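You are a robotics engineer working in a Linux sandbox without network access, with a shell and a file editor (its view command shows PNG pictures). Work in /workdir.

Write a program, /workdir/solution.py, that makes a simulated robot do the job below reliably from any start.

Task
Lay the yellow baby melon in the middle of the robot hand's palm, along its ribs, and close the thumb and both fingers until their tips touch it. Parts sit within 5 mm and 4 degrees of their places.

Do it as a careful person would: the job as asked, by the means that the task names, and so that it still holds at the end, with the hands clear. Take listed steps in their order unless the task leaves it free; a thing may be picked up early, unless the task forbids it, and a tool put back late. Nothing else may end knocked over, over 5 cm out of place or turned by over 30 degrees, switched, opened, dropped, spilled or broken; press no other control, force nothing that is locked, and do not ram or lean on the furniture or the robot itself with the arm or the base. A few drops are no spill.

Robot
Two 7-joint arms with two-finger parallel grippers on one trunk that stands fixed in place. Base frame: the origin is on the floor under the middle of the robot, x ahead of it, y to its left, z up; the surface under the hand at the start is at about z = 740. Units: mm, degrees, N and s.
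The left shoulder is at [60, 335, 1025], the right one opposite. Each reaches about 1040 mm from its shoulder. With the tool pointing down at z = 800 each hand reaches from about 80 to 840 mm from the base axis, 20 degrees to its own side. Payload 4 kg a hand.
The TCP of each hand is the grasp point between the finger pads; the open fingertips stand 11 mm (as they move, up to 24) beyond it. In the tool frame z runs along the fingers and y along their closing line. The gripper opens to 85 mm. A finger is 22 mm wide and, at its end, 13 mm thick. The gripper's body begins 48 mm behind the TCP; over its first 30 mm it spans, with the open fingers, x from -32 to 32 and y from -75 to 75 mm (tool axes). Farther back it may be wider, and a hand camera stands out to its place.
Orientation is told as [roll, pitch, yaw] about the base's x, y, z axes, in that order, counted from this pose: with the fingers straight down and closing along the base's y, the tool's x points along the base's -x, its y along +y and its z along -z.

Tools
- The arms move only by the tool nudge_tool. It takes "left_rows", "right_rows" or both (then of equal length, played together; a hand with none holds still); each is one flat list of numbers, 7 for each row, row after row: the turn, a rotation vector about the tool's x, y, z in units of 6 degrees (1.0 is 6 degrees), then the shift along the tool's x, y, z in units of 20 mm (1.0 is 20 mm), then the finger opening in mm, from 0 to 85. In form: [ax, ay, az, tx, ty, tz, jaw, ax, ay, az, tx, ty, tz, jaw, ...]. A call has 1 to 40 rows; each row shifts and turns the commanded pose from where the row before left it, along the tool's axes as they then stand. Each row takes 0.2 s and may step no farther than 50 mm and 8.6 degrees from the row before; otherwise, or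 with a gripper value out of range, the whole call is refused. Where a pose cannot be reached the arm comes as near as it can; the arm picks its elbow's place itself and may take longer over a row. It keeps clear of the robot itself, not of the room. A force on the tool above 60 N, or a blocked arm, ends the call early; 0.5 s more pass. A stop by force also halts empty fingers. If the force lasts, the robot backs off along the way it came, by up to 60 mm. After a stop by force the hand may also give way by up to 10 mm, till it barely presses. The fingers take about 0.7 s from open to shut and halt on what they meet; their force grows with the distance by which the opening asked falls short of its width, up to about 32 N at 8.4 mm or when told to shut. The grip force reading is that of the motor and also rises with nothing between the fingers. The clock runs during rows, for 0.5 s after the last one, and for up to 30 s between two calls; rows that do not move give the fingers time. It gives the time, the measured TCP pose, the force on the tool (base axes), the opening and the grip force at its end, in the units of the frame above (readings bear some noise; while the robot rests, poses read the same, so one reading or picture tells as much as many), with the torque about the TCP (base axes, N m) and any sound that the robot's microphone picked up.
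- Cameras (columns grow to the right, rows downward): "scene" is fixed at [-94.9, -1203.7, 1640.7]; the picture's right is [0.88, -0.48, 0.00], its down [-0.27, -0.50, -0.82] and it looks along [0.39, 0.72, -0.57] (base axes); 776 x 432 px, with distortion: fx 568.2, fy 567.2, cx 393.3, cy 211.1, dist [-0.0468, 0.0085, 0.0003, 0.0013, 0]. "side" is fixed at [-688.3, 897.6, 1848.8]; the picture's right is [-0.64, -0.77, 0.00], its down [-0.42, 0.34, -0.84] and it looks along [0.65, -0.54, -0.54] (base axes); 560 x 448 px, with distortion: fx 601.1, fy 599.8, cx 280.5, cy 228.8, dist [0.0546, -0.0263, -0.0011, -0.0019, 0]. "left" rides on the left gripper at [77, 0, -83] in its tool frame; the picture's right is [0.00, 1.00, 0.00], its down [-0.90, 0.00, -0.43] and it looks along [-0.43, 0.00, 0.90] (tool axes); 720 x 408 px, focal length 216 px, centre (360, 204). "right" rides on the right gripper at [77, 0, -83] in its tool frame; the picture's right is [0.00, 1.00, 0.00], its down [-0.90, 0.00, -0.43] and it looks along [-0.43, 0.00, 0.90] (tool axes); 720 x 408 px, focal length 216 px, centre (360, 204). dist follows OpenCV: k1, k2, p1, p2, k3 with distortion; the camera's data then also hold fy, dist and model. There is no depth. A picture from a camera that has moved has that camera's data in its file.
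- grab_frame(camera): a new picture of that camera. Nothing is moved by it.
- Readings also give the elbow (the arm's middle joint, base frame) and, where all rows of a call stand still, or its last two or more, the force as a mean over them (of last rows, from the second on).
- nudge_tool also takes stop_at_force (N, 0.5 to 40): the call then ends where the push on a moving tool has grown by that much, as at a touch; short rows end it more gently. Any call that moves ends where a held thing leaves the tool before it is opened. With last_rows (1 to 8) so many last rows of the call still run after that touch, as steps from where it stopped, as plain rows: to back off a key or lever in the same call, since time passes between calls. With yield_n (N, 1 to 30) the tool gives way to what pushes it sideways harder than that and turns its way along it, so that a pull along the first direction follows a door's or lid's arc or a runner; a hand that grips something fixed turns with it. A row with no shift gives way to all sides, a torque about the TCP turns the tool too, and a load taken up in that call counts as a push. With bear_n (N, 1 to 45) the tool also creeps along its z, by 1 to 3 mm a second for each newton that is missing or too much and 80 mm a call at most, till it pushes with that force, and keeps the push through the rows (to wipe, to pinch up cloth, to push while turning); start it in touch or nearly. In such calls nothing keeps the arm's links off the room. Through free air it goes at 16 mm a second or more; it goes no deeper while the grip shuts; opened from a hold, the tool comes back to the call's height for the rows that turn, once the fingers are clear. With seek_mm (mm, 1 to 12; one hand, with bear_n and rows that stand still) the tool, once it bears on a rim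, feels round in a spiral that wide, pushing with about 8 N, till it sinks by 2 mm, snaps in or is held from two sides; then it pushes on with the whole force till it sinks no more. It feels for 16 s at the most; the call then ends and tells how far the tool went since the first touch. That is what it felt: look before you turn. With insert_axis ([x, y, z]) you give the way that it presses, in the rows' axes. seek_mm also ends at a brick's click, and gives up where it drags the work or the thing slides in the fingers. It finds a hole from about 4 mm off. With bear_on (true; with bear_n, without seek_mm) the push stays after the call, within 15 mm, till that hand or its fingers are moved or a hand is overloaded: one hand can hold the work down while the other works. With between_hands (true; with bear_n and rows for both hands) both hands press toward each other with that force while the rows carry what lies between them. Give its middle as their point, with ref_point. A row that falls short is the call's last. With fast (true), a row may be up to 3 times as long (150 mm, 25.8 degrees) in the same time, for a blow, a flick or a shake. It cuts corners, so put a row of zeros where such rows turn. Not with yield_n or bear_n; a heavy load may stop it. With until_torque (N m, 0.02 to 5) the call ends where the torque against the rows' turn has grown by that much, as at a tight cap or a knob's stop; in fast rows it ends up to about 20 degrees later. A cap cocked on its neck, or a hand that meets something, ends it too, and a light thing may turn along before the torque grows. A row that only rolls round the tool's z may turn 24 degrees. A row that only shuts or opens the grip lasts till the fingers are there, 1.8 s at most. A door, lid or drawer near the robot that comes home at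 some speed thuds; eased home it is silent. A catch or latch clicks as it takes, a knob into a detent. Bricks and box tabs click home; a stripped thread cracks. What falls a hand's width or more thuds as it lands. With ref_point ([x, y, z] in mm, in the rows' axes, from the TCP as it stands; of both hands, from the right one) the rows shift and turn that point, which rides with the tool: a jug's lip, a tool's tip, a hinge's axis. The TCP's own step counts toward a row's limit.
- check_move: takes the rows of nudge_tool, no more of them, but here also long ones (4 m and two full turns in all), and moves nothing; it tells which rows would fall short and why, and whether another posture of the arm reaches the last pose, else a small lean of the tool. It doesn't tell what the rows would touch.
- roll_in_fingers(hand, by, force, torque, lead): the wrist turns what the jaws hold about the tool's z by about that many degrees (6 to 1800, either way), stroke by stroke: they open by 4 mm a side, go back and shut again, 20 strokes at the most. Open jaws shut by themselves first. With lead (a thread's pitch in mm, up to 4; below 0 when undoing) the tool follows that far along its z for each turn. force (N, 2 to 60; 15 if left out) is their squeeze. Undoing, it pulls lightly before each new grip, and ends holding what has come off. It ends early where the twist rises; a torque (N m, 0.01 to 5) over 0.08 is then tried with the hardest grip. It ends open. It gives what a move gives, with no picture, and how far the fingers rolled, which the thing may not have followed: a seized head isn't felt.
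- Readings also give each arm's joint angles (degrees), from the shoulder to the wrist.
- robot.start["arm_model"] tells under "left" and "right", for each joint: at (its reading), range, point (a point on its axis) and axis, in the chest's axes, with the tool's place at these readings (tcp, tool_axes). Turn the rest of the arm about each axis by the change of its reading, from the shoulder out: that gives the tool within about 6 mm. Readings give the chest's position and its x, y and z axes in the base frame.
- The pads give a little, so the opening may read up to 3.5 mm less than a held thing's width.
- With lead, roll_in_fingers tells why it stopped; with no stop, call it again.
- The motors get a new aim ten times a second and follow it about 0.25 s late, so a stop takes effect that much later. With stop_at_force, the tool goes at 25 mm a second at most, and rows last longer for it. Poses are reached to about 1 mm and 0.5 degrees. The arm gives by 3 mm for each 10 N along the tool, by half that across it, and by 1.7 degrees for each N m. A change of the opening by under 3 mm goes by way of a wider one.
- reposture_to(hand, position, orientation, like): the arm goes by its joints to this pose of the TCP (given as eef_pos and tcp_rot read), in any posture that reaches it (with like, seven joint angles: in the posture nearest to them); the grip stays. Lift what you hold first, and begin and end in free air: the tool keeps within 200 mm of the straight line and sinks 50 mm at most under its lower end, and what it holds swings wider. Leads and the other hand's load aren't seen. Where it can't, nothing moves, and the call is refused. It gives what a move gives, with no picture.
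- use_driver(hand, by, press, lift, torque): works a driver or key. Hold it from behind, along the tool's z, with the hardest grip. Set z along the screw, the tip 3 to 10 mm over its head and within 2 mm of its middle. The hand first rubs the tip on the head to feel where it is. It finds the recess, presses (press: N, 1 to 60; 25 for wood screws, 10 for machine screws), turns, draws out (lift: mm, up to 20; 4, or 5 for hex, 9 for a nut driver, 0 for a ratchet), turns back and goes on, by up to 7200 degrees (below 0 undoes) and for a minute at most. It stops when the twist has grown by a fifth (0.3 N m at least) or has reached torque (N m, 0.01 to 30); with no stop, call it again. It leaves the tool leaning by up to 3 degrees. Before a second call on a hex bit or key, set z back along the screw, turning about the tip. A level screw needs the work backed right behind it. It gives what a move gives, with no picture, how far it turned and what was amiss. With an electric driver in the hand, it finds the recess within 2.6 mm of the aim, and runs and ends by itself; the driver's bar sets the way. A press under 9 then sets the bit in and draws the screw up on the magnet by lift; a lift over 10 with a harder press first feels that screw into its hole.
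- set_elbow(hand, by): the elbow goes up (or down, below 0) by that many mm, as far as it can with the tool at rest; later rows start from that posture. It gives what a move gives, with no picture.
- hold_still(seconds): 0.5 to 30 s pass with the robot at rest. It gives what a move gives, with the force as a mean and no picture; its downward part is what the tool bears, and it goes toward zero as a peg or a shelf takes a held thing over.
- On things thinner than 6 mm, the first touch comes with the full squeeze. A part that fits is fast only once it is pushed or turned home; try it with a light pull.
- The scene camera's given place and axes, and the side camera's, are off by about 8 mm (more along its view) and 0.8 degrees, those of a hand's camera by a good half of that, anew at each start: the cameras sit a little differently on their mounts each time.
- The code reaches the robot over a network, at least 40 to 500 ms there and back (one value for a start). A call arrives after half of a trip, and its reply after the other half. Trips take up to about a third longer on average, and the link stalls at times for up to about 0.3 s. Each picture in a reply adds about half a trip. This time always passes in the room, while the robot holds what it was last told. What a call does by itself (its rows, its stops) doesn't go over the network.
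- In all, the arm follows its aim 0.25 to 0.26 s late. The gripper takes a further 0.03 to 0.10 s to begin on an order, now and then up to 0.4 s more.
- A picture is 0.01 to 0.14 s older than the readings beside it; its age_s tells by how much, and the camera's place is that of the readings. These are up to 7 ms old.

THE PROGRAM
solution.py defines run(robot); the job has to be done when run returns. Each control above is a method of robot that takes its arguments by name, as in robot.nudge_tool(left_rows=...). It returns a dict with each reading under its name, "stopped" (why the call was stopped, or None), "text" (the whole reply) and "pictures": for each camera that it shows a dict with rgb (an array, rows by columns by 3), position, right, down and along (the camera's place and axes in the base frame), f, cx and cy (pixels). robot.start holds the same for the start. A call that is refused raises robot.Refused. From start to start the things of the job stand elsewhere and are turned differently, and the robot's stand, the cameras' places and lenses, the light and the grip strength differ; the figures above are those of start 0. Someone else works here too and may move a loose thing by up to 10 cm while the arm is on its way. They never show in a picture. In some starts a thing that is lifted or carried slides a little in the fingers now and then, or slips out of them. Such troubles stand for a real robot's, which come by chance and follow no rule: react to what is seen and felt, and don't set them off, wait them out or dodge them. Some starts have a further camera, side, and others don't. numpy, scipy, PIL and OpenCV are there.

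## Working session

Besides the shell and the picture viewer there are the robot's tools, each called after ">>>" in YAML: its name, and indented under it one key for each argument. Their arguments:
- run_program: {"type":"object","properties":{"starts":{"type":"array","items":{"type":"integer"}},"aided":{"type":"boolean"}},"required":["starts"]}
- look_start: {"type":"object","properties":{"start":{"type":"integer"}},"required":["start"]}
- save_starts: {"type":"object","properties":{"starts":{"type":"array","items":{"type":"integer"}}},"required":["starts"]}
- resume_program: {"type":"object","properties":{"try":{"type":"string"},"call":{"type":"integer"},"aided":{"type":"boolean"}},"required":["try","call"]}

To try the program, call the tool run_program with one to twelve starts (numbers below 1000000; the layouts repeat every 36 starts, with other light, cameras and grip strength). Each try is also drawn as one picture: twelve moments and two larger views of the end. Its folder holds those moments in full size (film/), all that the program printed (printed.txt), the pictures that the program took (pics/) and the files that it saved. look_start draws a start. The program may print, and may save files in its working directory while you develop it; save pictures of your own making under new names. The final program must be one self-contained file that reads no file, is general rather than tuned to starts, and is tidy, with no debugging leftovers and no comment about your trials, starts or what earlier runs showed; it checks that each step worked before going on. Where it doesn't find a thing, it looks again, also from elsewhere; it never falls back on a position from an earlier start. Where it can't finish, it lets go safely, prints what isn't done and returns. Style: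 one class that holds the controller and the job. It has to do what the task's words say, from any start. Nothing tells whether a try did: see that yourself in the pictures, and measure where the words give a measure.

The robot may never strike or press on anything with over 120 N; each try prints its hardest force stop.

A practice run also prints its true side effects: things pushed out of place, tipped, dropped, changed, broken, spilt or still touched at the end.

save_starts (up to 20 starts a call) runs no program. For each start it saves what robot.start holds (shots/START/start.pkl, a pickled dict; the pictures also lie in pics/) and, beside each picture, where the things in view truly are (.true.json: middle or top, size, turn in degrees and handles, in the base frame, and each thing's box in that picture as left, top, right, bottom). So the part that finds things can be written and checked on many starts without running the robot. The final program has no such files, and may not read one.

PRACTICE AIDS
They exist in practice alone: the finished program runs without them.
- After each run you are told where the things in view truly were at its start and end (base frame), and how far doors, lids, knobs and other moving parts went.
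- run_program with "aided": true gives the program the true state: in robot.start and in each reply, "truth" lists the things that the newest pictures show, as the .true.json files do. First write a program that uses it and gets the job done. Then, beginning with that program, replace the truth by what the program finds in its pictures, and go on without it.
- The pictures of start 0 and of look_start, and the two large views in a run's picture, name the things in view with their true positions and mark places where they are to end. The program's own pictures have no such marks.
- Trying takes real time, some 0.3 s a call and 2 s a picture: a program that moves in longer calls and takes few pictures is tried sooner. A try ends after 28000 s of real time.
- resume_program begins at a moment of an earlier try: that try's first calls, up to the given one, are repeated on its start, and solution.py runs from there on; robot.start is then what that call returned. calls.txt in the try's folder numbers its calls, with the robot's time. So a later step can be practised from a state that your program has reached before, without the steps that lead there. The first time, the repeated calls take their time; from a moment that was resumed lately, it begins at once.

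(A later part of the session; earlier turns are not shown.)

View /workdir/runs/032_start241/film.png

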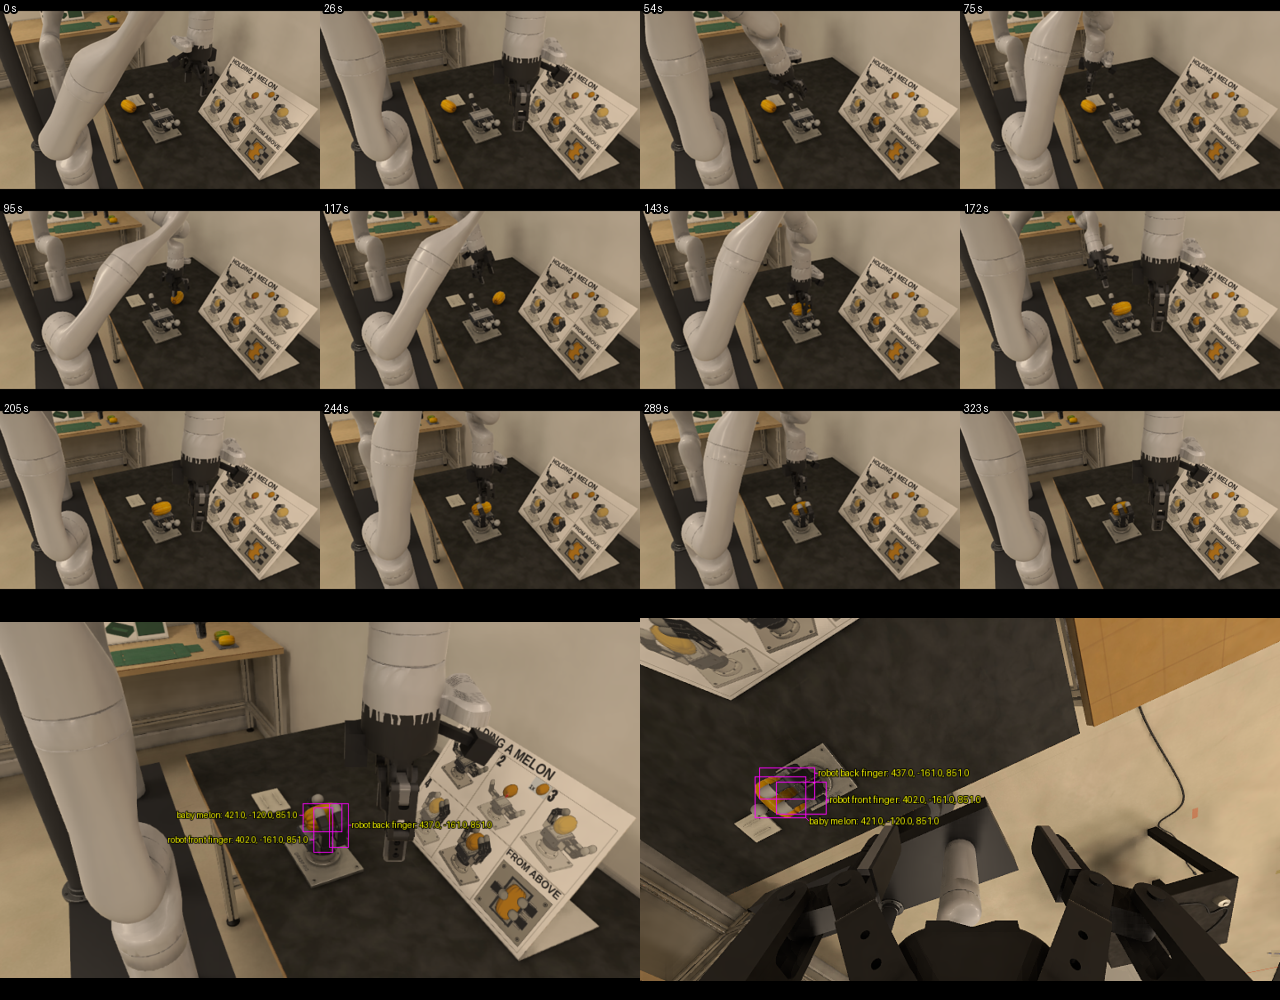

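>>> run_program:
  starts: [3141,27182,58013,104729,199999,314159,377777,456789,600613,717171,808080,976543]

```text
start 3141: the program ran to its end; ended at 306 s after 135 calls; force stops 0; side effects: none; picture: runs/033_start3141/film.png
truly, at the start (base frame, mm): baby melon middle [556.0, 148.0, 767.0], turned 44.0 degrees; robot front finger middle [452.0, -150.0, 826.0], turned to -0.0 degrees (shut 0.0, open 96.0); robot back finger middle [487.0, -150.0, 826.0], turned to -0.0 degrees (shut 0.0, open 96.0); robot thumb middle [470.0, 10.0, 826.0], turned to -0.0 degrees (shut 0.0, open 96.0); melon rest middle [440.0, 180.0, 744.0], turned -90.0 degrees
truly, at the end (base frame, mm): baby melon middle [470.0, -70.0, 851.0], turned 1.0 degrees
truly, parts that move: robot front finger turns from 0 (shut) to 96 (open) degrees: -0 at the start, -0 to 80.4 on the way, 80.4 at the end; robot back finger turns from 0 (shut) to 96 (open) degrees: -0 at the start, -0 to 81 on the way, 80.9 at the end; robot thumb turns from 0 (shut) to 96 (open) degrees: -0 at the start, -0 to 81.5 on the way, 81 at the end
The melon lies in the palm, and the thumb and both fingers touch it.

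start 27182: the program ran to its end; ended at 303 s after 141 calls; force stops 0; side effects: none; picture: runs/033_start27182/film.png
truly, at the start (base frame, mm): baby melon middle [251.0, 56.0, 767.0], turned -112.0 degrees; robot back finger middle [387.0, -200.0, 826.0], turned to -0.0 degrees (shut 0.0, open 96.0); robot front finger middle [352.0, -200.0, 826.0], turned to -0.0 degrees (shut 0.0, open 96.0); robot thumb middle [370.0, -40.0, 826.0], turned to -0.0 degrees (shut 0.0, open 96.0); leaflet middle [701.0, -376.0, 873.0], turned -100.0 degrees; melon rest middle [340.0, 130.0, 744.0], turned -90.0 degrees
truly, at the end (base frame, mm): baby melon middle [369.0, -120.0, 851.0], turned -180.0 degrees; robot front finger middle [352.0, -161.0, 851.0], turned to 80.8 degrees (shut 0.0, open 96.0); robot back finger middle [387.0, -161.0, 851.0], turned to 81.1 degrees (shut 0.0, open 96.0)
truly, parts that move: robot back finger turns from 0 (shut) to 96 (open) degrees: -0 at the start, -0 to 81.6 on the way, 81.1 at the end; robot front finger turns from 0 (shut) to 96 (open) degrees: -0 at the start, -0 to 81.2 on the way, 80.8 at the end; robot thumb turns from 0 (shut) to 96 (open) degrees: -0 at the start, -0 to 80.6 on the way, 80.6 at the end
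The melon lies in the palm, and the thumb and both fingers touch it.

start 58013: the program ran to its end; ended at 298 s after 135 calls; force stops 0; side effects: none; picture: runs/033_start58013/film.png
truly, at the start (base frame, mm): baby melon middle [487.0, 218.0, 767.0], turned -29.0 degrees; robot back finger middle [437.0, -200.0, 826.0], turned to -0.0 degrees (shut 0.0, open 96.0); robot front finger middle [402.0, -200.0, 826.0], turned to -0.0 degrees (shut 0.0, open 96.0); leaflet middle [633.0, -382.0, 873.0], turned -97.0 degrees; robot thumb middle [420.0, -40.0, 826.0], turned to -0.0 degrees (shut 0.0, open 96.0); melon rest middle [361.0, 122.0, 744.0], turned -63.0 degrees
truly, at the end (base frame, mm): baby melon middle [420.0, -121.0, 851.0], turned 0.0 degrees; robot front finger middle [402.0, -161.0, 851.0], turned to 80.8 degrees (shut 0.0, open 96.0); leaflet middle [633.0, -382.0, 873.0], turned -97.0 degrees; robot back finger middle [437.0, -161.0, 851.0], turned to 80.7 degrees (shut 0.0, open 96.0)
truly, parts that move: robot back finger turns from 0 (shut) to 96 (open) degrees: -0 at the start, -0 to 80.9 on the way, 80.7 at the end; robot front finger turns from 0 (shut) to 96 (open) degrees: -0 at the start, -0 to 80.9 on the way, 80.8 at the end; robot thumb turns from 0 (shut) to 96 (open) degrees: -0 at the start, -0 to 81.3 on the way, 81.2 at the end
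The melon lies in the palm, and the thumb and both fingers touch it.

start 104729: the program ran to its end; ended at 305 s after 141 calls; force stops 0; side effects: none; picture: runs/033_start104729/film.png
truly, at the start (base frame, mm): baby melon middle [274.0, 30.0, 767.0], turned -131.0 degrees; leaflet middle [712.0, -428.0, 873.0], turned -107.0 degrees; robot back finger middle [387.0, -250.0, 826.0], turned to -0.0 degrees (shut 0.0, open 96.0); robot front finger middle [352.0, -250.0, 826.0], turned to -0.0 degrees (shut 0.0, open 96.0); robot thumb middle [370.0, -90.0, 826.0], turned to -0.0 degrees (shut 0.0, open 96.0); melon rest middle [340.0, 80.0, 744.0], turned -90.0 degrees
truly, at the end (base frame, mm): baby melon middle [369.0, -169.0, 851.0], turned -180.0 degrees; robot front finger middle [352.0, -211.0, 851.0], turned to 81.3 degrees (shut 0.0, open 96.0); robot back finger middle [387.0, -211.0, 851.0], turned to 81.6 degrees (shut 0.0, open 96.0); robot thumb middle [370.0, -128.0, 851.0], turned to 80.2 degrees (shut 0.0, open 96.0)
truly, parts that move: robot back finger turns from 0 (shut) to 96 (open) degrees: -0 at the start, -0 to 82 on the way, 81.6 at the end; robot front finger turns from 0 (shut) to 96 (open) degrees: -0 at the start, -0 to 81.6 on the way, 81.3 at the end; robot thumb turns from 0 (shut) to 96 (open) degrees: -0 at the start, -0 to 80.3 on the way, 80.2 at the end
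The melon lies in the palm, and the thumb and both fingers touch it.

start 199999: the program ran to its end; ended at 287 s after 139 calls; force stops 0; side effects: none; picture: runs/033_start199999/film.png
truly, at the start (base frame, mm): baby melon middle [332.0, 119.0, 767.0], turned -2.0 degrees; robot back finger middle [388.0, -100.0, 826.0], turned to -0.0 degrees (shut 0.0, open 96.0); robot front finger middle [353.0, -100.0, 826.0], turned to -0.0 degrees (shut 0.0, open 96.0); robot thumb middle [370.0, 60.0, 826.0], turned to -0.0 degrees (shut 0.0, open 96.0); melon rest middle [340.0, 230.0, 744.0], turned -90.0 degrees; leaflet middle [617.0, -357.0, 873.0], turned -93.0 degrees
truly, at the end (base frame, mm): baby melon middle [369.0, -19.0, 851.0], turned 0.0 degrees; leaflet middle [617.0, -357.0, 873.0], turned -93.0 degrees; melon rest middle [340.0, 230.0, 744.0], turned -90.0 degrees
truly, parts that move: robot back finger turns from 0 (shut) to 96 (open) degrees: -0 at the start, -0 to 81.4 on the way, 81.3 at the end; robot front finger turns from 0 (shut) to 96 (open) degrees: -0 at the start, -0 to 81 on the way, 80.9 at the end; robot thumb turns from 0 (shut) to 96 (open) degrees: -0 at the start, -0 to 80.7 on the way, 80.5 at the end
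The melon lies in the palm, and the thumb and both fingers touch it.

start 314159: the program ran to its end; ended at 290 s after 141 calls; force stops 0; side effects: none; picture: runs/033_start314159/film.png
truly, at the start (base frame, mm): baby melon middle [408.0, 260.0, 767.0], turned 140.0 degrees; robot thumb middle [420.0, -40.0, 826.0], turned to -0.0 degrees (shut 0.0, open 96.0); robot back finger middle [437.0, -200.0, 826.0], turned to -0.0 degrees (shut 0.0, open 96.0); robot front finger middle [402.0, -200.0, 826.0], turned to -0.0 degrees (shut 0.0, open 96.0); melon rest middle [390.0, 130.0, 744.0], turned -90.0 degrees
truly, at the end (base frame, mm): baby melon middle [420.0, -120.0, 851.0], turned -179.0 degrees; robot front finger middle [402.0, -161.0, 851.0], turned to 81.0 degrees (shut 0.0, open 96.0); robot back finger middle [437.0, -161.0, 851.0], turned to 81.3 degrees (shut 0.0, open 96.0); leaflet middle [689.0, -456.0, 873.0], turned -87.0 degrees
truly, parts that move: robot thumb turns from 0 (shut) to 96 (open) degrees: -0 at the start, -0 to 80.7 on the way, 80.4 at the end; robot back finger turns from 0 (shut) to 96 (open) degrees: -0 at the start, -0 to 81.4 on the way, 81.3 at the end; robot front finger turns from 0 (shut) to 96 (open) degrees: -0 at the start, -0 to 81.1 on the way, 81 at the end
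The melon lies in the palm, and the thumb and both fingers touch it.

start 377777: the program ran to its end; ended at 279 s after 140 calls; force stops 0; side effects: none; picture: runs/033_start377777/film.png
truly, at the start (base frame, mm): baby melon middle [566.0, 19.0, 767.0], turned -27.0 degrees; robot front finger middle [452.0, -250.0, 826.0], turned to -0.0 degrees (shut 0.0, open 96.0); robot back finger middle [487.0, -250.0, 826.0], turned to -0.0 degrees (shut 0.0, open 96.0); robot thumb middle [470.0, -90.0, 826.0], turned to -0.0 degrees (shut 0.0, open 96.0); melon rest middle [440.0, 80.0, 744.0], turned -90.0 degrees; leaflet middle [724.0, -320.0, 873.0], turned -110.0 degrees
truly, at the end (base frame, mm): baby melon middle [470.0, -171.0, 851.0], turned 1.0 degrees; robot front finger middle [452.0, -212.0, 851.0], turned to 80.0 degrees (shut 0.0, open 96.0); robot back finger middle [487.0, -211.0, 851.0], turned to 80.6 degrees (shut 0.0, open 96.0); robot thumb middle [470.0, -129.0, 851.0], turned to 81.3 degrees (shut 0.0, open 96.0)
truly, parts that move: robot front finger turns from 0 (shut) to 96 (open) degrees: -0 at the start, -0 to 80.1 on the way, 80 at the end; robot back finger turns from 0 (shut) to 96 (open) degrees: -0 at the start, -0 to 80.8 on the way, 80.6 at the end; robot thumb turns from 0 (shut) to 96 (open) degrees: -0 at the start, -0 to 81.7 on the way, 81.3 at the end
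The melon lies in the palm, and the thumb and both fingers touch it.

start 456789: the program ran to its end; ended at 357 s after 187 calls; force stops 0; side effects: none; picture: runs/033_start456789/film.png
truly, at the start (base frame, mm): baby melon middle [274.0, 214.0, 767.0], turned -122.0 degrees; robot back finger middle [387.0, -150.0, 826.0], turned to -0.0 degrees (shut 0.0, open 96.0); robot front finger middle [352.0, -150.0, 826.0], turned to -0.0 degrees (shut 0.0, open 96.0); robot thumb middle [370.0, 10.0, 826.0], turned to -0.0 degrees (shut 0.0, open 96.0); leaflet middle [639.0, -389.0, 873.0], turned -96.0 degrees; melon rest middle [340.0, 180.0, 744.0], turned -90.0 degrees
truly, at the end (base frame, mm): baby melon middle [371.0, -71.0, 851.0], turned -180.0 degrees; leaflet middle [639.0, -389.0, 873.0], turned -96.0 degrees; robot front finger middle [352.0, -111.0, 851.0], turned to 80.7 degrees (shut 0.0, open 96.0); robot back finger middle [387.0, -111.0, 851.0], turned to 80.5 degrees (shut 0.0, open 96.0)
truly, parts that move: robot back finger turns from 0 (shut) to 96 (open) degrees: -0 at the start, -0 to 80.8 on the way, 80.5 at the end; robot front finger turns from 0 (shut) to 96 (open) degrees: -0 at the start, -0 to 80.9 on the way, 80.7 at the end; robot thumb turns from 0 (shut) to 96 (open) degrees: -0 at the start, -0 to 81 on the way, 81 at the end
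The melon slipped out of the fingers.
Stopped: the melon is not seen in its place. Not done: keep the melon in the middle of the palm, close the thumb, close the front finger, close the back finger.

start 600613: the program ran to its end; ended at 311 s after 137 calls; force stops 0; side effects: none; picture: runs/033_start600613/film.png
truly, at the start (base frame, mm): baby melon middle [335.0, 67.0, 767.0], turned -68.0 degrees; robot back finger middle [437.0, -200.0, 826.0], turned to -0.0 degrees (shut 0.0, open 96.0); robot front finger middle [402.0, -200.0, 826.0], turned to -0.0 degrees (shut 0.0, open 96.0); robot thumb middle [420.0, -40.0, 826.0], turned to -0.0 degrees (shut 0.0, open 96.0); melon rest middle [390.0, 130.0, 744.0], turned -90.0 degrees; leaflet middle [715.0, -301.0, 873.0], turned -93.0 degrees
truly, at the end (base frame, mm): baby melon middle [419.0, -120.0, 851.0], turned 180.0 degrees; robot front finger middle [402.0, -161.0, 851.0], turned to 81.0 degrees (shut 0.0, open 96.0); robot back finger middle [437.0, -161.0, 851.0], turned to 81.1 degrees (shut 0.0, open 96.0)
truly, parts that move: robot back finger turns from 0 (shut) to 96 (open) degrees: -0 at the start, -0 to 81.4 on the way, 81.1 at the end; robot front finger turns from 0 (shut) to 96 (open) degrees: -0 at the start, -0 to 81.1 on the way, 81 at the end; robot thumb turns from 0 (shut) to 96 (open) degrees: -0 at the start, -0 to 80.7 on the way, 80.5 at the end
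The melon lies in the palm, and the thumb and both fingers touch it.

start 717171: the program ran to its end; ended at 271 s after 139 calls; force stops 0; side effects: none; picture: runs/033_start717171/film.png
truly, at the start (base frame, mm): baby melon middle [306.0, 176.0, 767.0], turned -17.0 degrees; robot back finger middle [437.0, -200.0, 826.0], turned to -0.0 degrees (shut 0.0, open 96.0); robot front finger middle [402.0, -200.0, 826.0], turned to -0.0 degrees (shut 0.0, open 96.0); robot thumb middle [420.0, -40.0, 826.0], turned to -0.0 degrees (shut 0.0, open 96.0); melon rest middle [390.0, 130.0, 744.0], turned -90.0 degrees
truly, at the end (base frame, mm): baby melon middle [421.0, -120.0, 851.0], turned 0.0 degrees; robot front finger middle [402.0, -161.0, 851.0], turned to 81.0 degrees (shut 0.0, open 96.0); robot back finger middle [437.0, -161.0, 851.0], turned to 80.9 degrees (shut 0.0, open 96.0)
truly, parts that move: robot back finger turns from 0 (shut) to 96 (open) degrees: -0 at the start, -0 to 81 on the way, 80.9 at the end; robot front finger turns from 0 (shut) to 96 (open) degrees: -0 at the start, -0 to 81.1 on the way, 81 at the end; robot thumb turns from 0 (shut) to 96 (open) degrees: -0 at the start, -0 to 81.1 on the way, 80.7 at the end
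The melon lies in the palm, and the thumb and both fingers touch it.

start 808080: the program ran to its end; ended at 328 s after 165 calls; force stops 0; side effects: none; picture: runs/033_start808080/film.png
truly, at the start (base frame, mm): baby melon middle [468.0, 21.0, 766.0], turned 84.0 degrees; robot back finger middle [387.0, -200.0, 826.0], turned to -0.0 degrees (shut 0.0, open 96.0); robot front finger middle [352.0, -200.0, 826.0], turned to -0.0 degrees (shut 0.0, open 96.0); leaflet middle [607.0, -377.0, 873.0], turned -83.0 degrees; robot thumb middle [370.0, -40.0, 826.0], turned to -0.0 degrees (shut 0.0, open 96.0); melon rest middle [316.0, 45.0, 744.0], turned -87.0 degrees
truly, at the end (base frame, mm): baby melon middle [369.0, -119.0, 850.0], turned -179.0 degrees; leaflet middle [607.0, -377.0, 873.0], turned -83.0 degrees; robot front finger middle [352.0, -161.0, 851.0], turned to 80.9 degrees (shut 0.0, open 96.0); robot back finger middle [387.0, -161.0, 851.0], turned to 81.5 degrees (shut 0.0, open 96.0)
truly, parts that move: robot back finger turns from 0 (shut) to 96 (open) degrees: -0 at the start, -0 to 81.8 on the way, 81.5 at the end; robot front finger turns from 0 (shut) to 96 (open) degrees: -0 at the start, -0 to 81.1 on the way, 80.9 at the end; robot thumb turns from 0 (shut) to 96 (open) degrees: -0 at the start, -0 to 80.7 on the way, 80.3 at the end
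The melon slipped out of the fingers.
The melon lies in the palm, and the thumb and both fingers touch it.

start 976543: the program ran to its end; ended at 330 s after 153 calls; force stops 0; side effects: none; picture: runs/033_start976543/film.png
truly, at the start (base frame, mm): baby melon middle [251.0, 206.0, 767.0], turned 78.0 degrees; robot back finger middle [387.0, -150.0, 826.0], turned to -0.0 degrees (shut 0.0, open 96.0); robot thumb middle [370.0, 10.0, 826.0], turned to -0.0 degrees (shut 0.0, open 96.0); robot front finger middle [352.0, -150.0, 826.0], turned to -0.0 degrees (shut 0.0, open 96.0); melon rest middle [340.0, 180.0, 744.0], turned -90.0 degrees; leaflet middle [647.0, -315.0, 873.0], turned -88.0 degrees
truly, at the end (base frame, mm): baby melon middle [369.0, -71.0, 851.0], turned 0.0 degrees; leaflet middle [647.0, -315.0, 873.0], turned -88.0 degrees; robot front finger middle [352.0, -112.0, 851.0], turned to 79.9 degrees (shut 0.0, open 96.0); robot back finger middle [387.0, -112.0, 851.0], turned to 80.2 degrees (shut 0.0, open 96.0)
truly, parts that move: robot back finger turns from 0 (shut) to 96 (open) degrees: -0 at the start, -0 to 80.4 on the way, 80.2 at the end; robot thumb turns from 0 (shut) to 96 (open) degrees: -0 at the start, -0 to 81.3 on the way, 80.9 at the end; robot front finger turns from 0 (shut) to 96 (open) degrees: -0 at the start, -0 to 80.1 on the way, 79.9 at the end
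The melon slipped out of the fingers.
The melon lies in the palm, and the thumb and both fingers touch it.
```

>>> run_program:
  starts: [4099,15485,66601,131071,222227,350377,433494,524287,678901,765432,864203,912367]

```text
start 4099: the program ran to its end; ended at 268 s after 134 calls; force stops 0; side effects: none; picture: runs/034_start4099/film.png
truly, at the start (base frame, mm): baby melon middle [486.0, 306.0, 767.0], turned 66.0 degrees; robot front finger middle [402.0, -100.0, 826.0], turned to -0.0 degrees (shut 0.0, open 96.0); robot thumb middle [420.0, 60.0, 826.0], turned to -0.0 degrees (shut 0.0, open 96.0); robot back finger middle [437.0, -100.0, 826.0], turned to -0.0 degrees (shut 0.0, open 96.0); melon rest middle [390.0, 230.0, 744.0], turned -90.0 degrees; leaflet middle [669.0, -196.0, 873.0], turned -102.0 degrees
truly, at the end (base frame, mm): baby melon middle [420.0, -21.0, 851.0], turned 1.0 degrees; melon rest middle [390.0, 230.0, 744.0], turned -90.0 degrees
truly, parts that move: robot front finger turns from 0 (shut) to 96 (open) degrees: -0 at the start, -0 to 80.2 on the way, 80.2 at the end; robot thumb turns from 0 (shut) to 96 (open) degrees: -0 at the start, -0 to 81.6 on the way, 81.4 at the end; robot back finger turns from 0 (shut) to 96 (open) degrees: -0 at the start, -0 to 80.4 on the way, 80.3 at the end
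The melon lies in the palm, and the thumb and both fingers touch it.

start 15485: the program ran to its end; ended at 350 s after 167 calls; force stops 0; side effects: none; picture: runs/034_start15485/film.png
truly, at the start (base frame, mm): baby melon middle [274.0, 31.0, 767.0], turned -131.0 degrees; robot back finger middle [388.0, -250.0, 826.0], turned to -0.0 degrees (shut 0.0, open 96.0); robot front finger middle [353.0, -250.0, 826.0], turned to -0.0 degrees (shut 0.0, open 96.0); robot thumb middle [370.0, -90.0, 826.0], turned to -0.0 degrees (shut 0.0, open 96.0); melon rest middle [340.0, 80.0, 744.0], turned -90.0 degrees
truly, at the end (base frame, mm): baby melon middle [369.0, -171.0, 851.0], turned 0.0 degrees; robot front finger middle [353.0, -212.0, 851.0], turned to 80.0 degrees (shut 0.0, open 96.0); robot back finger middle [388.0, -211.0, 851.0], turned to 80.3 degrees (shut 0.0, open 96.0); robot thumb middle [370.0, -129.0, 851.0], turned to 81.7 degrees (shut 0.0, open 96.0)
truly, parts that move: robot back finger turns from 0 (shut) to 96 (open) degrees: -0 at the start, -0 to 80.5 on the way, 80.3 at the end; robot front finger turns from 0 (shut) to 96 (open) degrees: -0 at the start, -0 to 80.3 on the way, 80 at the end; robot thumb turns from 0 (shut) to 96 (open) degrees: -0 at the start, -0 to 81.8 on the way, 81.7 at the end
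The melon does not lie right in the palm yet.
The melon lies in the palm, and the thumb and both fingers touch it.

start 66601: the program ran to its end; ended at 306 s after 158 calls; force stops 0; side effects: none; picture: runs/034_start66601/film.png
truly, at the start (base frame, mm): baby melon middle [485.0, 103.0, 767.0], turned -32.0 degrees; robot back finger middle [387.0, -150.0, 826.0], turned to -0.0 degrees (shut 0.0, open 96.0); robot front finger middle [352.0, -150.0, 826.0], turned to -0.0 degrees (shut 0.0, open 96.0); robot thumb middle [370.0, 10.0, 826.0], turned to -0.0 degrees (shut 0.0, open 96.0); melon rest middle [340.0, 180.0, 744.0], turned -90.0 degrees; leaflet middle [723.0, -355.0, 873.0], turned -89.0 degrees
truly, at the end (base frame, mm): baby melon middle [369.0, -70.0, 850.0], turned -1.0 degrees; robot front finger middle [352.0, -111.0, 851.0], turned to 80.8 degrees (shut 0.0, open 96.0); robot back finger middle [387.0, -111.0, 851.0], turned to 81.0 degrees (shut 0.0, open 96.0)
truly, parts that move: robot back finger turns from 0 (shut) to 96 (open) degrees: -0 at the start, -0 to 81.2 on the way, 81 at the end; robot front finger turns from 0 (shut) to 96 (open) degrees: -0 at the start, -0 to 81 on the way, 80.8 at the end; robot thumb turns from 0 (shut) to 96 (open) degrees: -0 at the start, -0 to 80.9 on the way, 80.5 at the end
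The melon is not where it was.
The melon lies in the palm, and the thumb and both fingers touch it.

start 131071: the program ran to its end; ended at 323 s after 142 calls; force stops 0; side effects: none; picture: runs/034_start131071/film.png
truly, at the start (base frame, mm): baby melon middle [486.0, 306.0, 767.0], turned 66.0 degrees; robot thumb middle [420.0, 60.0, 826.0], turned to -0.0 degrees (shut 0.0, open 96.0); robot front finger middle [402.0, -100.0, 826.0], turned to -0.0 degrees (shut 0.0, open 96.0); robot back finger middle [437.0, -100.0, 826.0], turned to -0.0 degrees (shut 0.0, open 96.0); melon rest middle [390.0, 230.0, 744.0], turned -90.0 degrees; leaflet middle [669.0, -196.0, 873.0], turned -102.0 degrees
truly, at the end (base frame, mm): baby melon middle [422.0, -21.0, 851.0], turned 1.0 degrees; melon rest middle [390.0, 230.0, 744.0], turned -90.0 degrees
truly, parts that move: robot thumb turns from 0 (shut) to 96 (open) degrees: -0 at the start, -0 to 81.6 on the way, 81.2 at the end; robot front finger turns from 0 (shut) to 96 (open) degrees: -0 at the start, -0 to 80.7 on the way, 80.6 at the end; robot back finger turns from 0 (shut) to 96 (open) degrees: -0 at the start, -0 to 80.6 on the way, 80.4 at the end
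The melon lies in the palm, and the thumb and both fingers touch it.

start 222227: the program ran to its end; ended at 311 s after 141 calls; force stops 0; side effects: none; picture: runs/034_start222227/film.png
truly, at the start (base frame, mm): baby melon middle [672.0, 35.0, 766.0], turned 49.0 degrees; robot front finger middle [453.0, -200.0, 826.0], turned to -0.0 degrees (shut 0.0, open 96.0); robot back finger middle [488.0, -200.0, 826.0], turned to -0.0 degrees (shut 0.0, open 96.0); robot thumb middle [470.0, -40.0, 826.0], turned to -0.0 degrees (shut 0.0, open 96.0); melon rest middle [567.0, 82.0, 744.0], turned -78.0 degrees
truly, at the end (base frame, mm): baby melon middle [471.0, -121.0, 850.0], turned 0.0 degrees; robot front finger middle [453.0, -161.0, 851.0], turned to 80.5 degrees (shut 0.0, open 96.0); robot back finger middle [488.0, -161.0, 851.0], turned to 80.2 degrees (shut 0.0, open 96.0)
truly, parts that move: robot front finger turns from 0 (shut) to 96 (open) degrees: -0 at the start, -0 to 80.6 on the way, 80.5 at the end; robot back finger turns from 0 (shut) to 96 (open) degrees: -0 at the start, -0 to 80.4 on the way, 80.2 at the end; robot thumb turns from 0 (shut) to 96 (open) degrees: -0 at the start, -0 to 81.5 on the way, 81.1 at the end
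The melon lies in the palm, and the thumb and both fingers touch it.

start 350377: the program ran to its end; ended at 309 s after 140 calls; force stops 0; side effects: none; picture: runs/034_start350377/film.png
truly, at the start (base frame, mm): baby melon middle [335.0, 67.0, 767.0], turned -68.0 degrees; robot back finger middle [437.0, -200.0, 826.0], turned to -0.0 degrees (shut 0.0, open 96.0); robot front finger middle [402.0, -200.0, 826.0], turned to -0.0 degrees (shut 0.0, open 96.0); robot thumb middle [420.0, -40.0, 826.0], turned to -0.0 degrees (shut 0.0, open 96.0); leaflet middle [715.0, -301.0, 873.0], turned -93.0 degrees; melon rest middle [390.0, 130.0, 744.0], turned -90.0 degrees
truly, at the end (base frame, mm): baby melon middle [421.0, -121.0, 851.0], turned -179.0 degrees; robot front finger middle [402.0, -161.0, 851.0], turned to 80.4 degrees (shut 0.0, open 96.0); robot back finger middle [437.0, -162.0, 851.0], turned to 80.2 degrees (shut 0.0, open 96.0)
truly, parts that move: robot back finger turns from 0 (shut) to 96 (open) degrees: -0 at the start, -0 to 80.5 on the way, 80.2 at the end; robot front finger turns from 0 (shut) to 96 (open) degrees: -0 at the start, -0 to 80.5 on the way, 80.4 at the end; robot thumb turns from 0 (shut) to 96 (open) degrees: -0 at the start, -0 to 81.8 on the way, 81.3 at the end
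The melon lies in the palm, and the thumb and both fingers touch it.

start 433494: the program ran to its end; ended at 338 s after 169 calls; force stops 0; side effects: none; picture: runs/034_start433494/film.png
truly, at the start (base frame, mm): baby melon middle [336.0, 135.0, 767.0], turned -95.0 degrees; robot back finger middle [437.0, -100.0, 826.0], turned to -0.0 degrees (shut 0.0, open 96.0); robot front finger middle [402.0, -100.0, 826.0], turned to -0.0 degrees (shut 0.0, open 96.0); leaflet middle [749.0, -284.0, 873.0], turned -108.0 degrees; robot thumb middle [420.0, 60.0, 826.0], turned to -0.0 degrees (shut 0.0, open 96.0); melon rest middle [390.0, 230.0, 744.0], turned -90.0 degrees
truly, at the end (base frame, mm): baby melon middle [420.0, -20.0, 851.0], turned 180.0 degrees; melon rest middle [390.0, 230.0, 744.0], turned -90.0 degrees
truly, parts that move: robot back finger turns from 0 (shut) to 96 (open) degrees: -0 at the start, -0 to 81 on the way, 80.8 at the end; robot front finger turns from 0 (shut) to 96 (open) degrees: -0 at the start, -0 to 81 on the way, 80.9 at the end; robot thumb turns from 0 (shut) to 96 (open) degrees: -0 at the start, -0 to 81.3 on the way, 81 at the end
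The melon slipped out of the fingers.
The melon lies in the palm, and the thumb and both fingers touch it.

start 524287: the program ran to its end; ended at 335 s after 163 calls; force stops 0; side effects: none; picture: runs/034_start524287/film.png
truly, at the start (base frame, mm): baby melon middle [332.0, 118.0, 767.0], turned -2.0 degrees; robot back finger middle [387.0, -100.0, 826.0], turned to -0.0 degrees (shut 0.0, open 96.0); robot front finger middle [352.0, -100.0, 826.0], turned to -0.0 degrees (shut 0.0, open 96.0); leaflet middle [617.0, -357.0, 873.0], turned -93.0 degrees; robot thumb middle [370.0, 60.0, 826.0], turned to -0.0 degrees (shut 0.0, open 96.0); melon rest middle [340.0, 230.0, 744.0], turned -90.0 degrees
truly, at the end (base frame, mm): baby melon middle [369.0, -19.0, 851.0], turned -1.0 degrees; leaflet middle [617.0, -357.0, 873.0], turned -93.0 degrees; melon rest middle [340.0, 230.0, 744.0], turned -90.0 degrees
truly, parts that move: robot back finger turns from 0 (shut) to 96 (open) degrees: -0 at the start, -0 to 81.6 on the way, 81.4 at the end; robot front finger turns from 0 (shut) to 96 (open) degrees: -0 at the start, -0 to 81.3 on the way, 81.2 at the end; robot thumb turns from 0 (shut) to 96 (open) degrees: -0 at the start, -0 to 80.5 on the way, 80.3 at the end
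The melon does not lie right in the palm yet.
The melon lies in the palm, and the thumb and both fingers touch it.

start 678901: the program ran to its end; ended at 306 s after 158 calls; force stops 0; side effects: none; picture: runs/034_start678901/film.png
truly, at the start (base frame, mm): baby melon middle [381.0, -76.0, 767.0], turned -179.0 degrees; robot thumb middle [370.0, -140.0, 826.0], turned to -0.0 degrees (shut 0.0, open 96.0); robot back finger middle [387.0, -300.0, 826.0], turned to -0.0 degrees (shut 0.0, open 96.0); robot front finger middle [352.0, -300.0, 826.0], turned to -0.0 degrees (shut 0.0, open 96.0); leaflet middle [636.0, -401.0, 873.0], turned -94.0 degrees; melon rest middle [340.0, 30.0, 744.0], turned -90.0 degrees
truly, at the end (base frame, mm): baby melon middle [370.0, -221.0, 851.0], turned -180.0 degrees; robot front finger middle [352.0, -261.0, 851.0], turned to 80.7 degrees (shut 0.0, open 96.0); robot back finger middle [387.0, -261.0, 851.0], turned to 80.4 degrees (shut 0.0, open 96.0); robot thumb middle [370.0, -179.0, 851.0], turned to 81.1 degrees (shut 0.0, open 96.0); leaflet middle [636.0, -401.0, 873.0], turned -94.0 degrees
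truly, parts that move: robot thumb turns from 0 (shut) to 96 (open) degrees: -0 at the start, -0 to 81.2 on the way, 81.1 at the end; robot back finger turns from 0 (shut) to 96 (open) degrees: -0 at the start, -0 to 80.8 on the way, 80.4 at the end; robot front finger turns from 0 (shut) to 96 (open) degrees: -0 at the start, -0 to 81 on the way, 80.7 at the end
The melon is not where it was.
The melon lies in the palm, and the thumb and both fingers touch it.

start 765432: the program ran to its end; ended at 279 s after 140 calls; force stops 0; side effects: none; picture: runs/034_start765432/film.png
truly, at the start (base frame, mm): baby melon middle [455.0, 258.0, 767.0], turned -44.0 degrees; robot back finger middle [387.0, -200.0, 826.0], turned to -0.0 degrees (shut 0.0, open 96.0); robot front finger middle [352.0, -200.0, 826.0], turned to -0.0 degrees (shut 0.0, open 96.0); robot thumb middle [370.0, -40.0, 826.0], turned to -0.0 degrees (shut 0.0, open 96.0); melon rest middle [340.0, 130.0, 744.0], turned -90.0 degrees
truly, at the end (base frame, mm): baby melon middle [368.0, -121.0, 851.0], turned 1.0 degrees; robot front finger middle [352.0, -162.0, 851.0], turned to 79.7 degrees (shut 0.0, open 96.0); robot back finger middle [387.0, -161.0, 851.0], turned to 80.6 degrees (shut 0.0, open 96.0); leaflet middle [673.0, -474.0, 873.0], turned -91.0 degrees
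truly, parts that move: robot back finger turns from 0 (shut) to 96 (open) degrees: -0 at the start, -0 to 80.9 on the way, 80.6 at the end; robot front finger turns from 0 (shut) to 96 (open) degrees: -0 at the start, -0 to 79.8 on the way, 79.7 at the end; robot thumb turns from 0 (shut) to 96 (open) degrees: -0 at the start, -0 to 81.8 on the way, 81.5 at the end
The melon lies in the palm, and the thumb and both fingers touch it.

start 864203: the program ran to its end; ended at 309 s after 139 calls; force stops 0; side effects: none; picture: runs/034_start864203/film.png
truly, at the start (base frame, mm): baby melon middle [408.0, 260.0, 767.0], turned 140.0 degrees; robot back finger middle [438.0, -200.0, 826.0], turned to -0.0 degrees (shut 0.0, open 96.0); robot front finger middle [403.0, -200.0, 826.0], turned to -0.0 degrees (shut 0.0, open 96.0); robot thumb middle [420.0, -40.0, 826.0], turned to -0.0 degrees (shut 0.0, open 96.0); melon rest middle [390.0, 130.0, 744.0], turned -90.0 degrees
truly, at the end (base frame, mm): baby melon middle [421.0, -120.0, 851.0], turned -180.0 degrees; robot front finger middle [403.0, -161.0, 851.0], turned to 81.1 degrees (shut 0.0, open 96.0); robot back finger middle [438.0, -161.0, 851.0], turned to 81.0 degrees (shut 0.0, open 96.0); leaflet middle [689.0, -455.0, 873.0], turned -87.0 degrees
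truly, parts that move: robot back finger turns from 0 (shut) to 96 (open) degrees: -0 at the start, -0 to 81.2 on the way, 81 at the end; robot front finger turns from 0 (shut) to 96 (open) degrees: -0 at the start, -0 to 81.2 on the way, 81.1 at the end; robot thumb turns from 0 (shut) to 96 (open) degrees: -0 at the start, -0 to 81 on the way, 80.5 at the end
The melon lies in the palm, and the thumb and both fingers touch it.

start 912367: the program ran to its end; ended at 302 s after 144 calls; force stops 0; side effects: none; picture: runs/034_start912367/film.png
truly, at the start (base frame, mm): baby melon middle [332.0, 118.0, 767.0], turned -2.0 degrees; robot back finger middle [387.0, -100.0, 826.0], turned to -0.0 degrees (shut 0.0, open 96.0); robot front finger middle [352.0, -100.0, 826.0], turned to -0.0 degrees (shut 0.0, open 96.0); robot thumb middle [370.0, 60.0, 826.0], turned to -0.0 degrees (shut 0.0, open 96.0); melon rest middle [340.0, 230.0, 744.0], turned -90.0 degrees; leaflet middle [617.0, -357.0, 873.0], turned -93.0 degrees
truly, at the end (base frame, mm): baby melon middle [371.0, -20.0, 851.0], turned 0.0 degrees; leaflet middle [617.0, -357.0, 873.0], turned -93.0 degrees; melon rest middle [340.0, 230.0, 744.0], turned -90.0 degrees
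truly, parts that move: robot back finger turns from 0 (shut) to 96 (open) degrees: -0 at the start, -0 to 81 on the way, 80.8 at the end; robot front finger turns from 0 (shut) to 96 (open) degrees: -0 at the start, -0 to 81 on the way, 80.8 at the end; robot thumb turns from 0 (shut) to 96 (open) degrees: -0 at the start, -0 to 81.2 on the way, 80.8 at the end
The melon lies in the palm, and the thumb and both fingers touch it.
```

```bash
cd /workdir; md5sum main.py solution.py main_v7.py; ls runs/033_start456789 runs/033_start456789/pics | tail -50; cat runs/033_start456789/printed.txt; cat o14.py
```

```text
65789d472f4a7b615a44dc206f16c3c6  main.py
65789d472f4a7b615a44dc206f16c3c6  solution.py
65789d472f4a7b615a44dc206f16c3c6  main_v7.py
034_right.json
034_right.png
037_right.json
037_right.png
041_right.json
041_right.png
047_right.json
047_right.png
050_right.json
050_right.png
060_right.json
060_right.png
064_right.json
064_right.png
067_right.json
067_right.png
073_right.json
073_right.png
076_right.json
076_right.png
091_right.json
091_right.png
095_right.json
095_right.png
098_right.json
098_right.png
181_right.json
181_right.png
185_right.json
185_right.png
188_right.json
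188_right.png
191_right.json
191_right.png
194_right.json
194_right.png
198_right.json
198_right.png
201_right.json
201_right.png
204_right.json
204_right.png
207_right.json
207_right.png
210_right.json
210_right.png
213_right.json
213_right.png
217_right.json
217_right.png
The melon slipped out of the fingers.
Stopped: the melon is not seen in its place. Not done: keep the melon in the middle of the palm, close the thumb, close the front finger, close the back finger.
import json,sys,glob,pickle,types,numpy as np,cv2
from PIL import Image
from main import *
np.set_printoptions(suppress=True,precision=2,linewidth=200)
J=MelonJob(types.SimpleNamespace(start=pickle.load(open('shots/0/start.pkl','rb'))))
CAM=np.array([[0,1,0],[-0.90,0,-0.43],[-0.43,0,0.90]]); CAM=(CAM/norm(CAM,axis=1,keepdims=True)).T
def load(f,j=None):
    j=j or J
    d=json.load(open(f[:-4]+'.json')); d['rgb']=np.array(Image.open(f).convert('RGB')); h=f[:-4].split('_')[-1]
    A=np.array([d['right'],d['down'],d['along']]).T; R=A@CAM.T; p=np.array(d['position'])-R@[77,0,-83]
    j.pose=lambda hand:(p,R)
    return j.view(h,d)
def draw(j,views,rig,mount,name,slack=0):
    ims=[]
    for v in views:
        im=cv2.resize(v['rgb'].astype(np.uint8),None,fx=3,fy=3,interpolation=cv2.INTER_CUBIC)
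        pts,px,nr,n=j.rig_edges(v,rig,mount,slack)
        for (x,y,z) in (PAD,PLATE):
            q=(j.project(v,j.to_world(rig,[[x,y,z],[-x,y,z],[-x,-y,z],[x,-y,z]]),mount)*3+1)
            cv2.polylines(im,[np.rint(q*16).astype(np.int32)],True,(0,255,0),1,cv2.LINE_AA,4)
        for q in px: cv2.circle(im,tuple(np.rint(q*3+1).astype(int).tolist()),2,(255,0,0),-1)
        c=np.rint(j.project(v,j.to_world(rig,[0,0,50]),mount)*3).astype(int)
        ims.append(np.pad(im,((400,400),(400,400),(0,0)))[c[1]+100:c[1]+700,c[0]+100:c[0]+700]); print(len(pts),n)
    Image.fromarray(np.hstack(ims)).save(name)
if __name__=='__main__':
    d='runs/021_start134/pics/'
    for k,tri in enumerate((['022','026','030'],['033','037','040'],['068','071','075'],['082','086','089'])):
        views=[load(d+t+'_right.png') for t in tri]
        near=np.arange(-18,19,3)
        s,r=J.search(views,*J.rig_pattern(),420+near,-170+near,[f+a for f in (0,180) for a in range(-12,13)])
        rig,mount,share=J.fit_rig(views,r); print(round(s,2),r,rig,mount,share,[v['table'] for v in views][0])
        print('  from truth',J.fit_rig(views,np.array([420.,-170,740,0])))
        if k==0: draw(J,views,rig,mount,'d134.png')
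```

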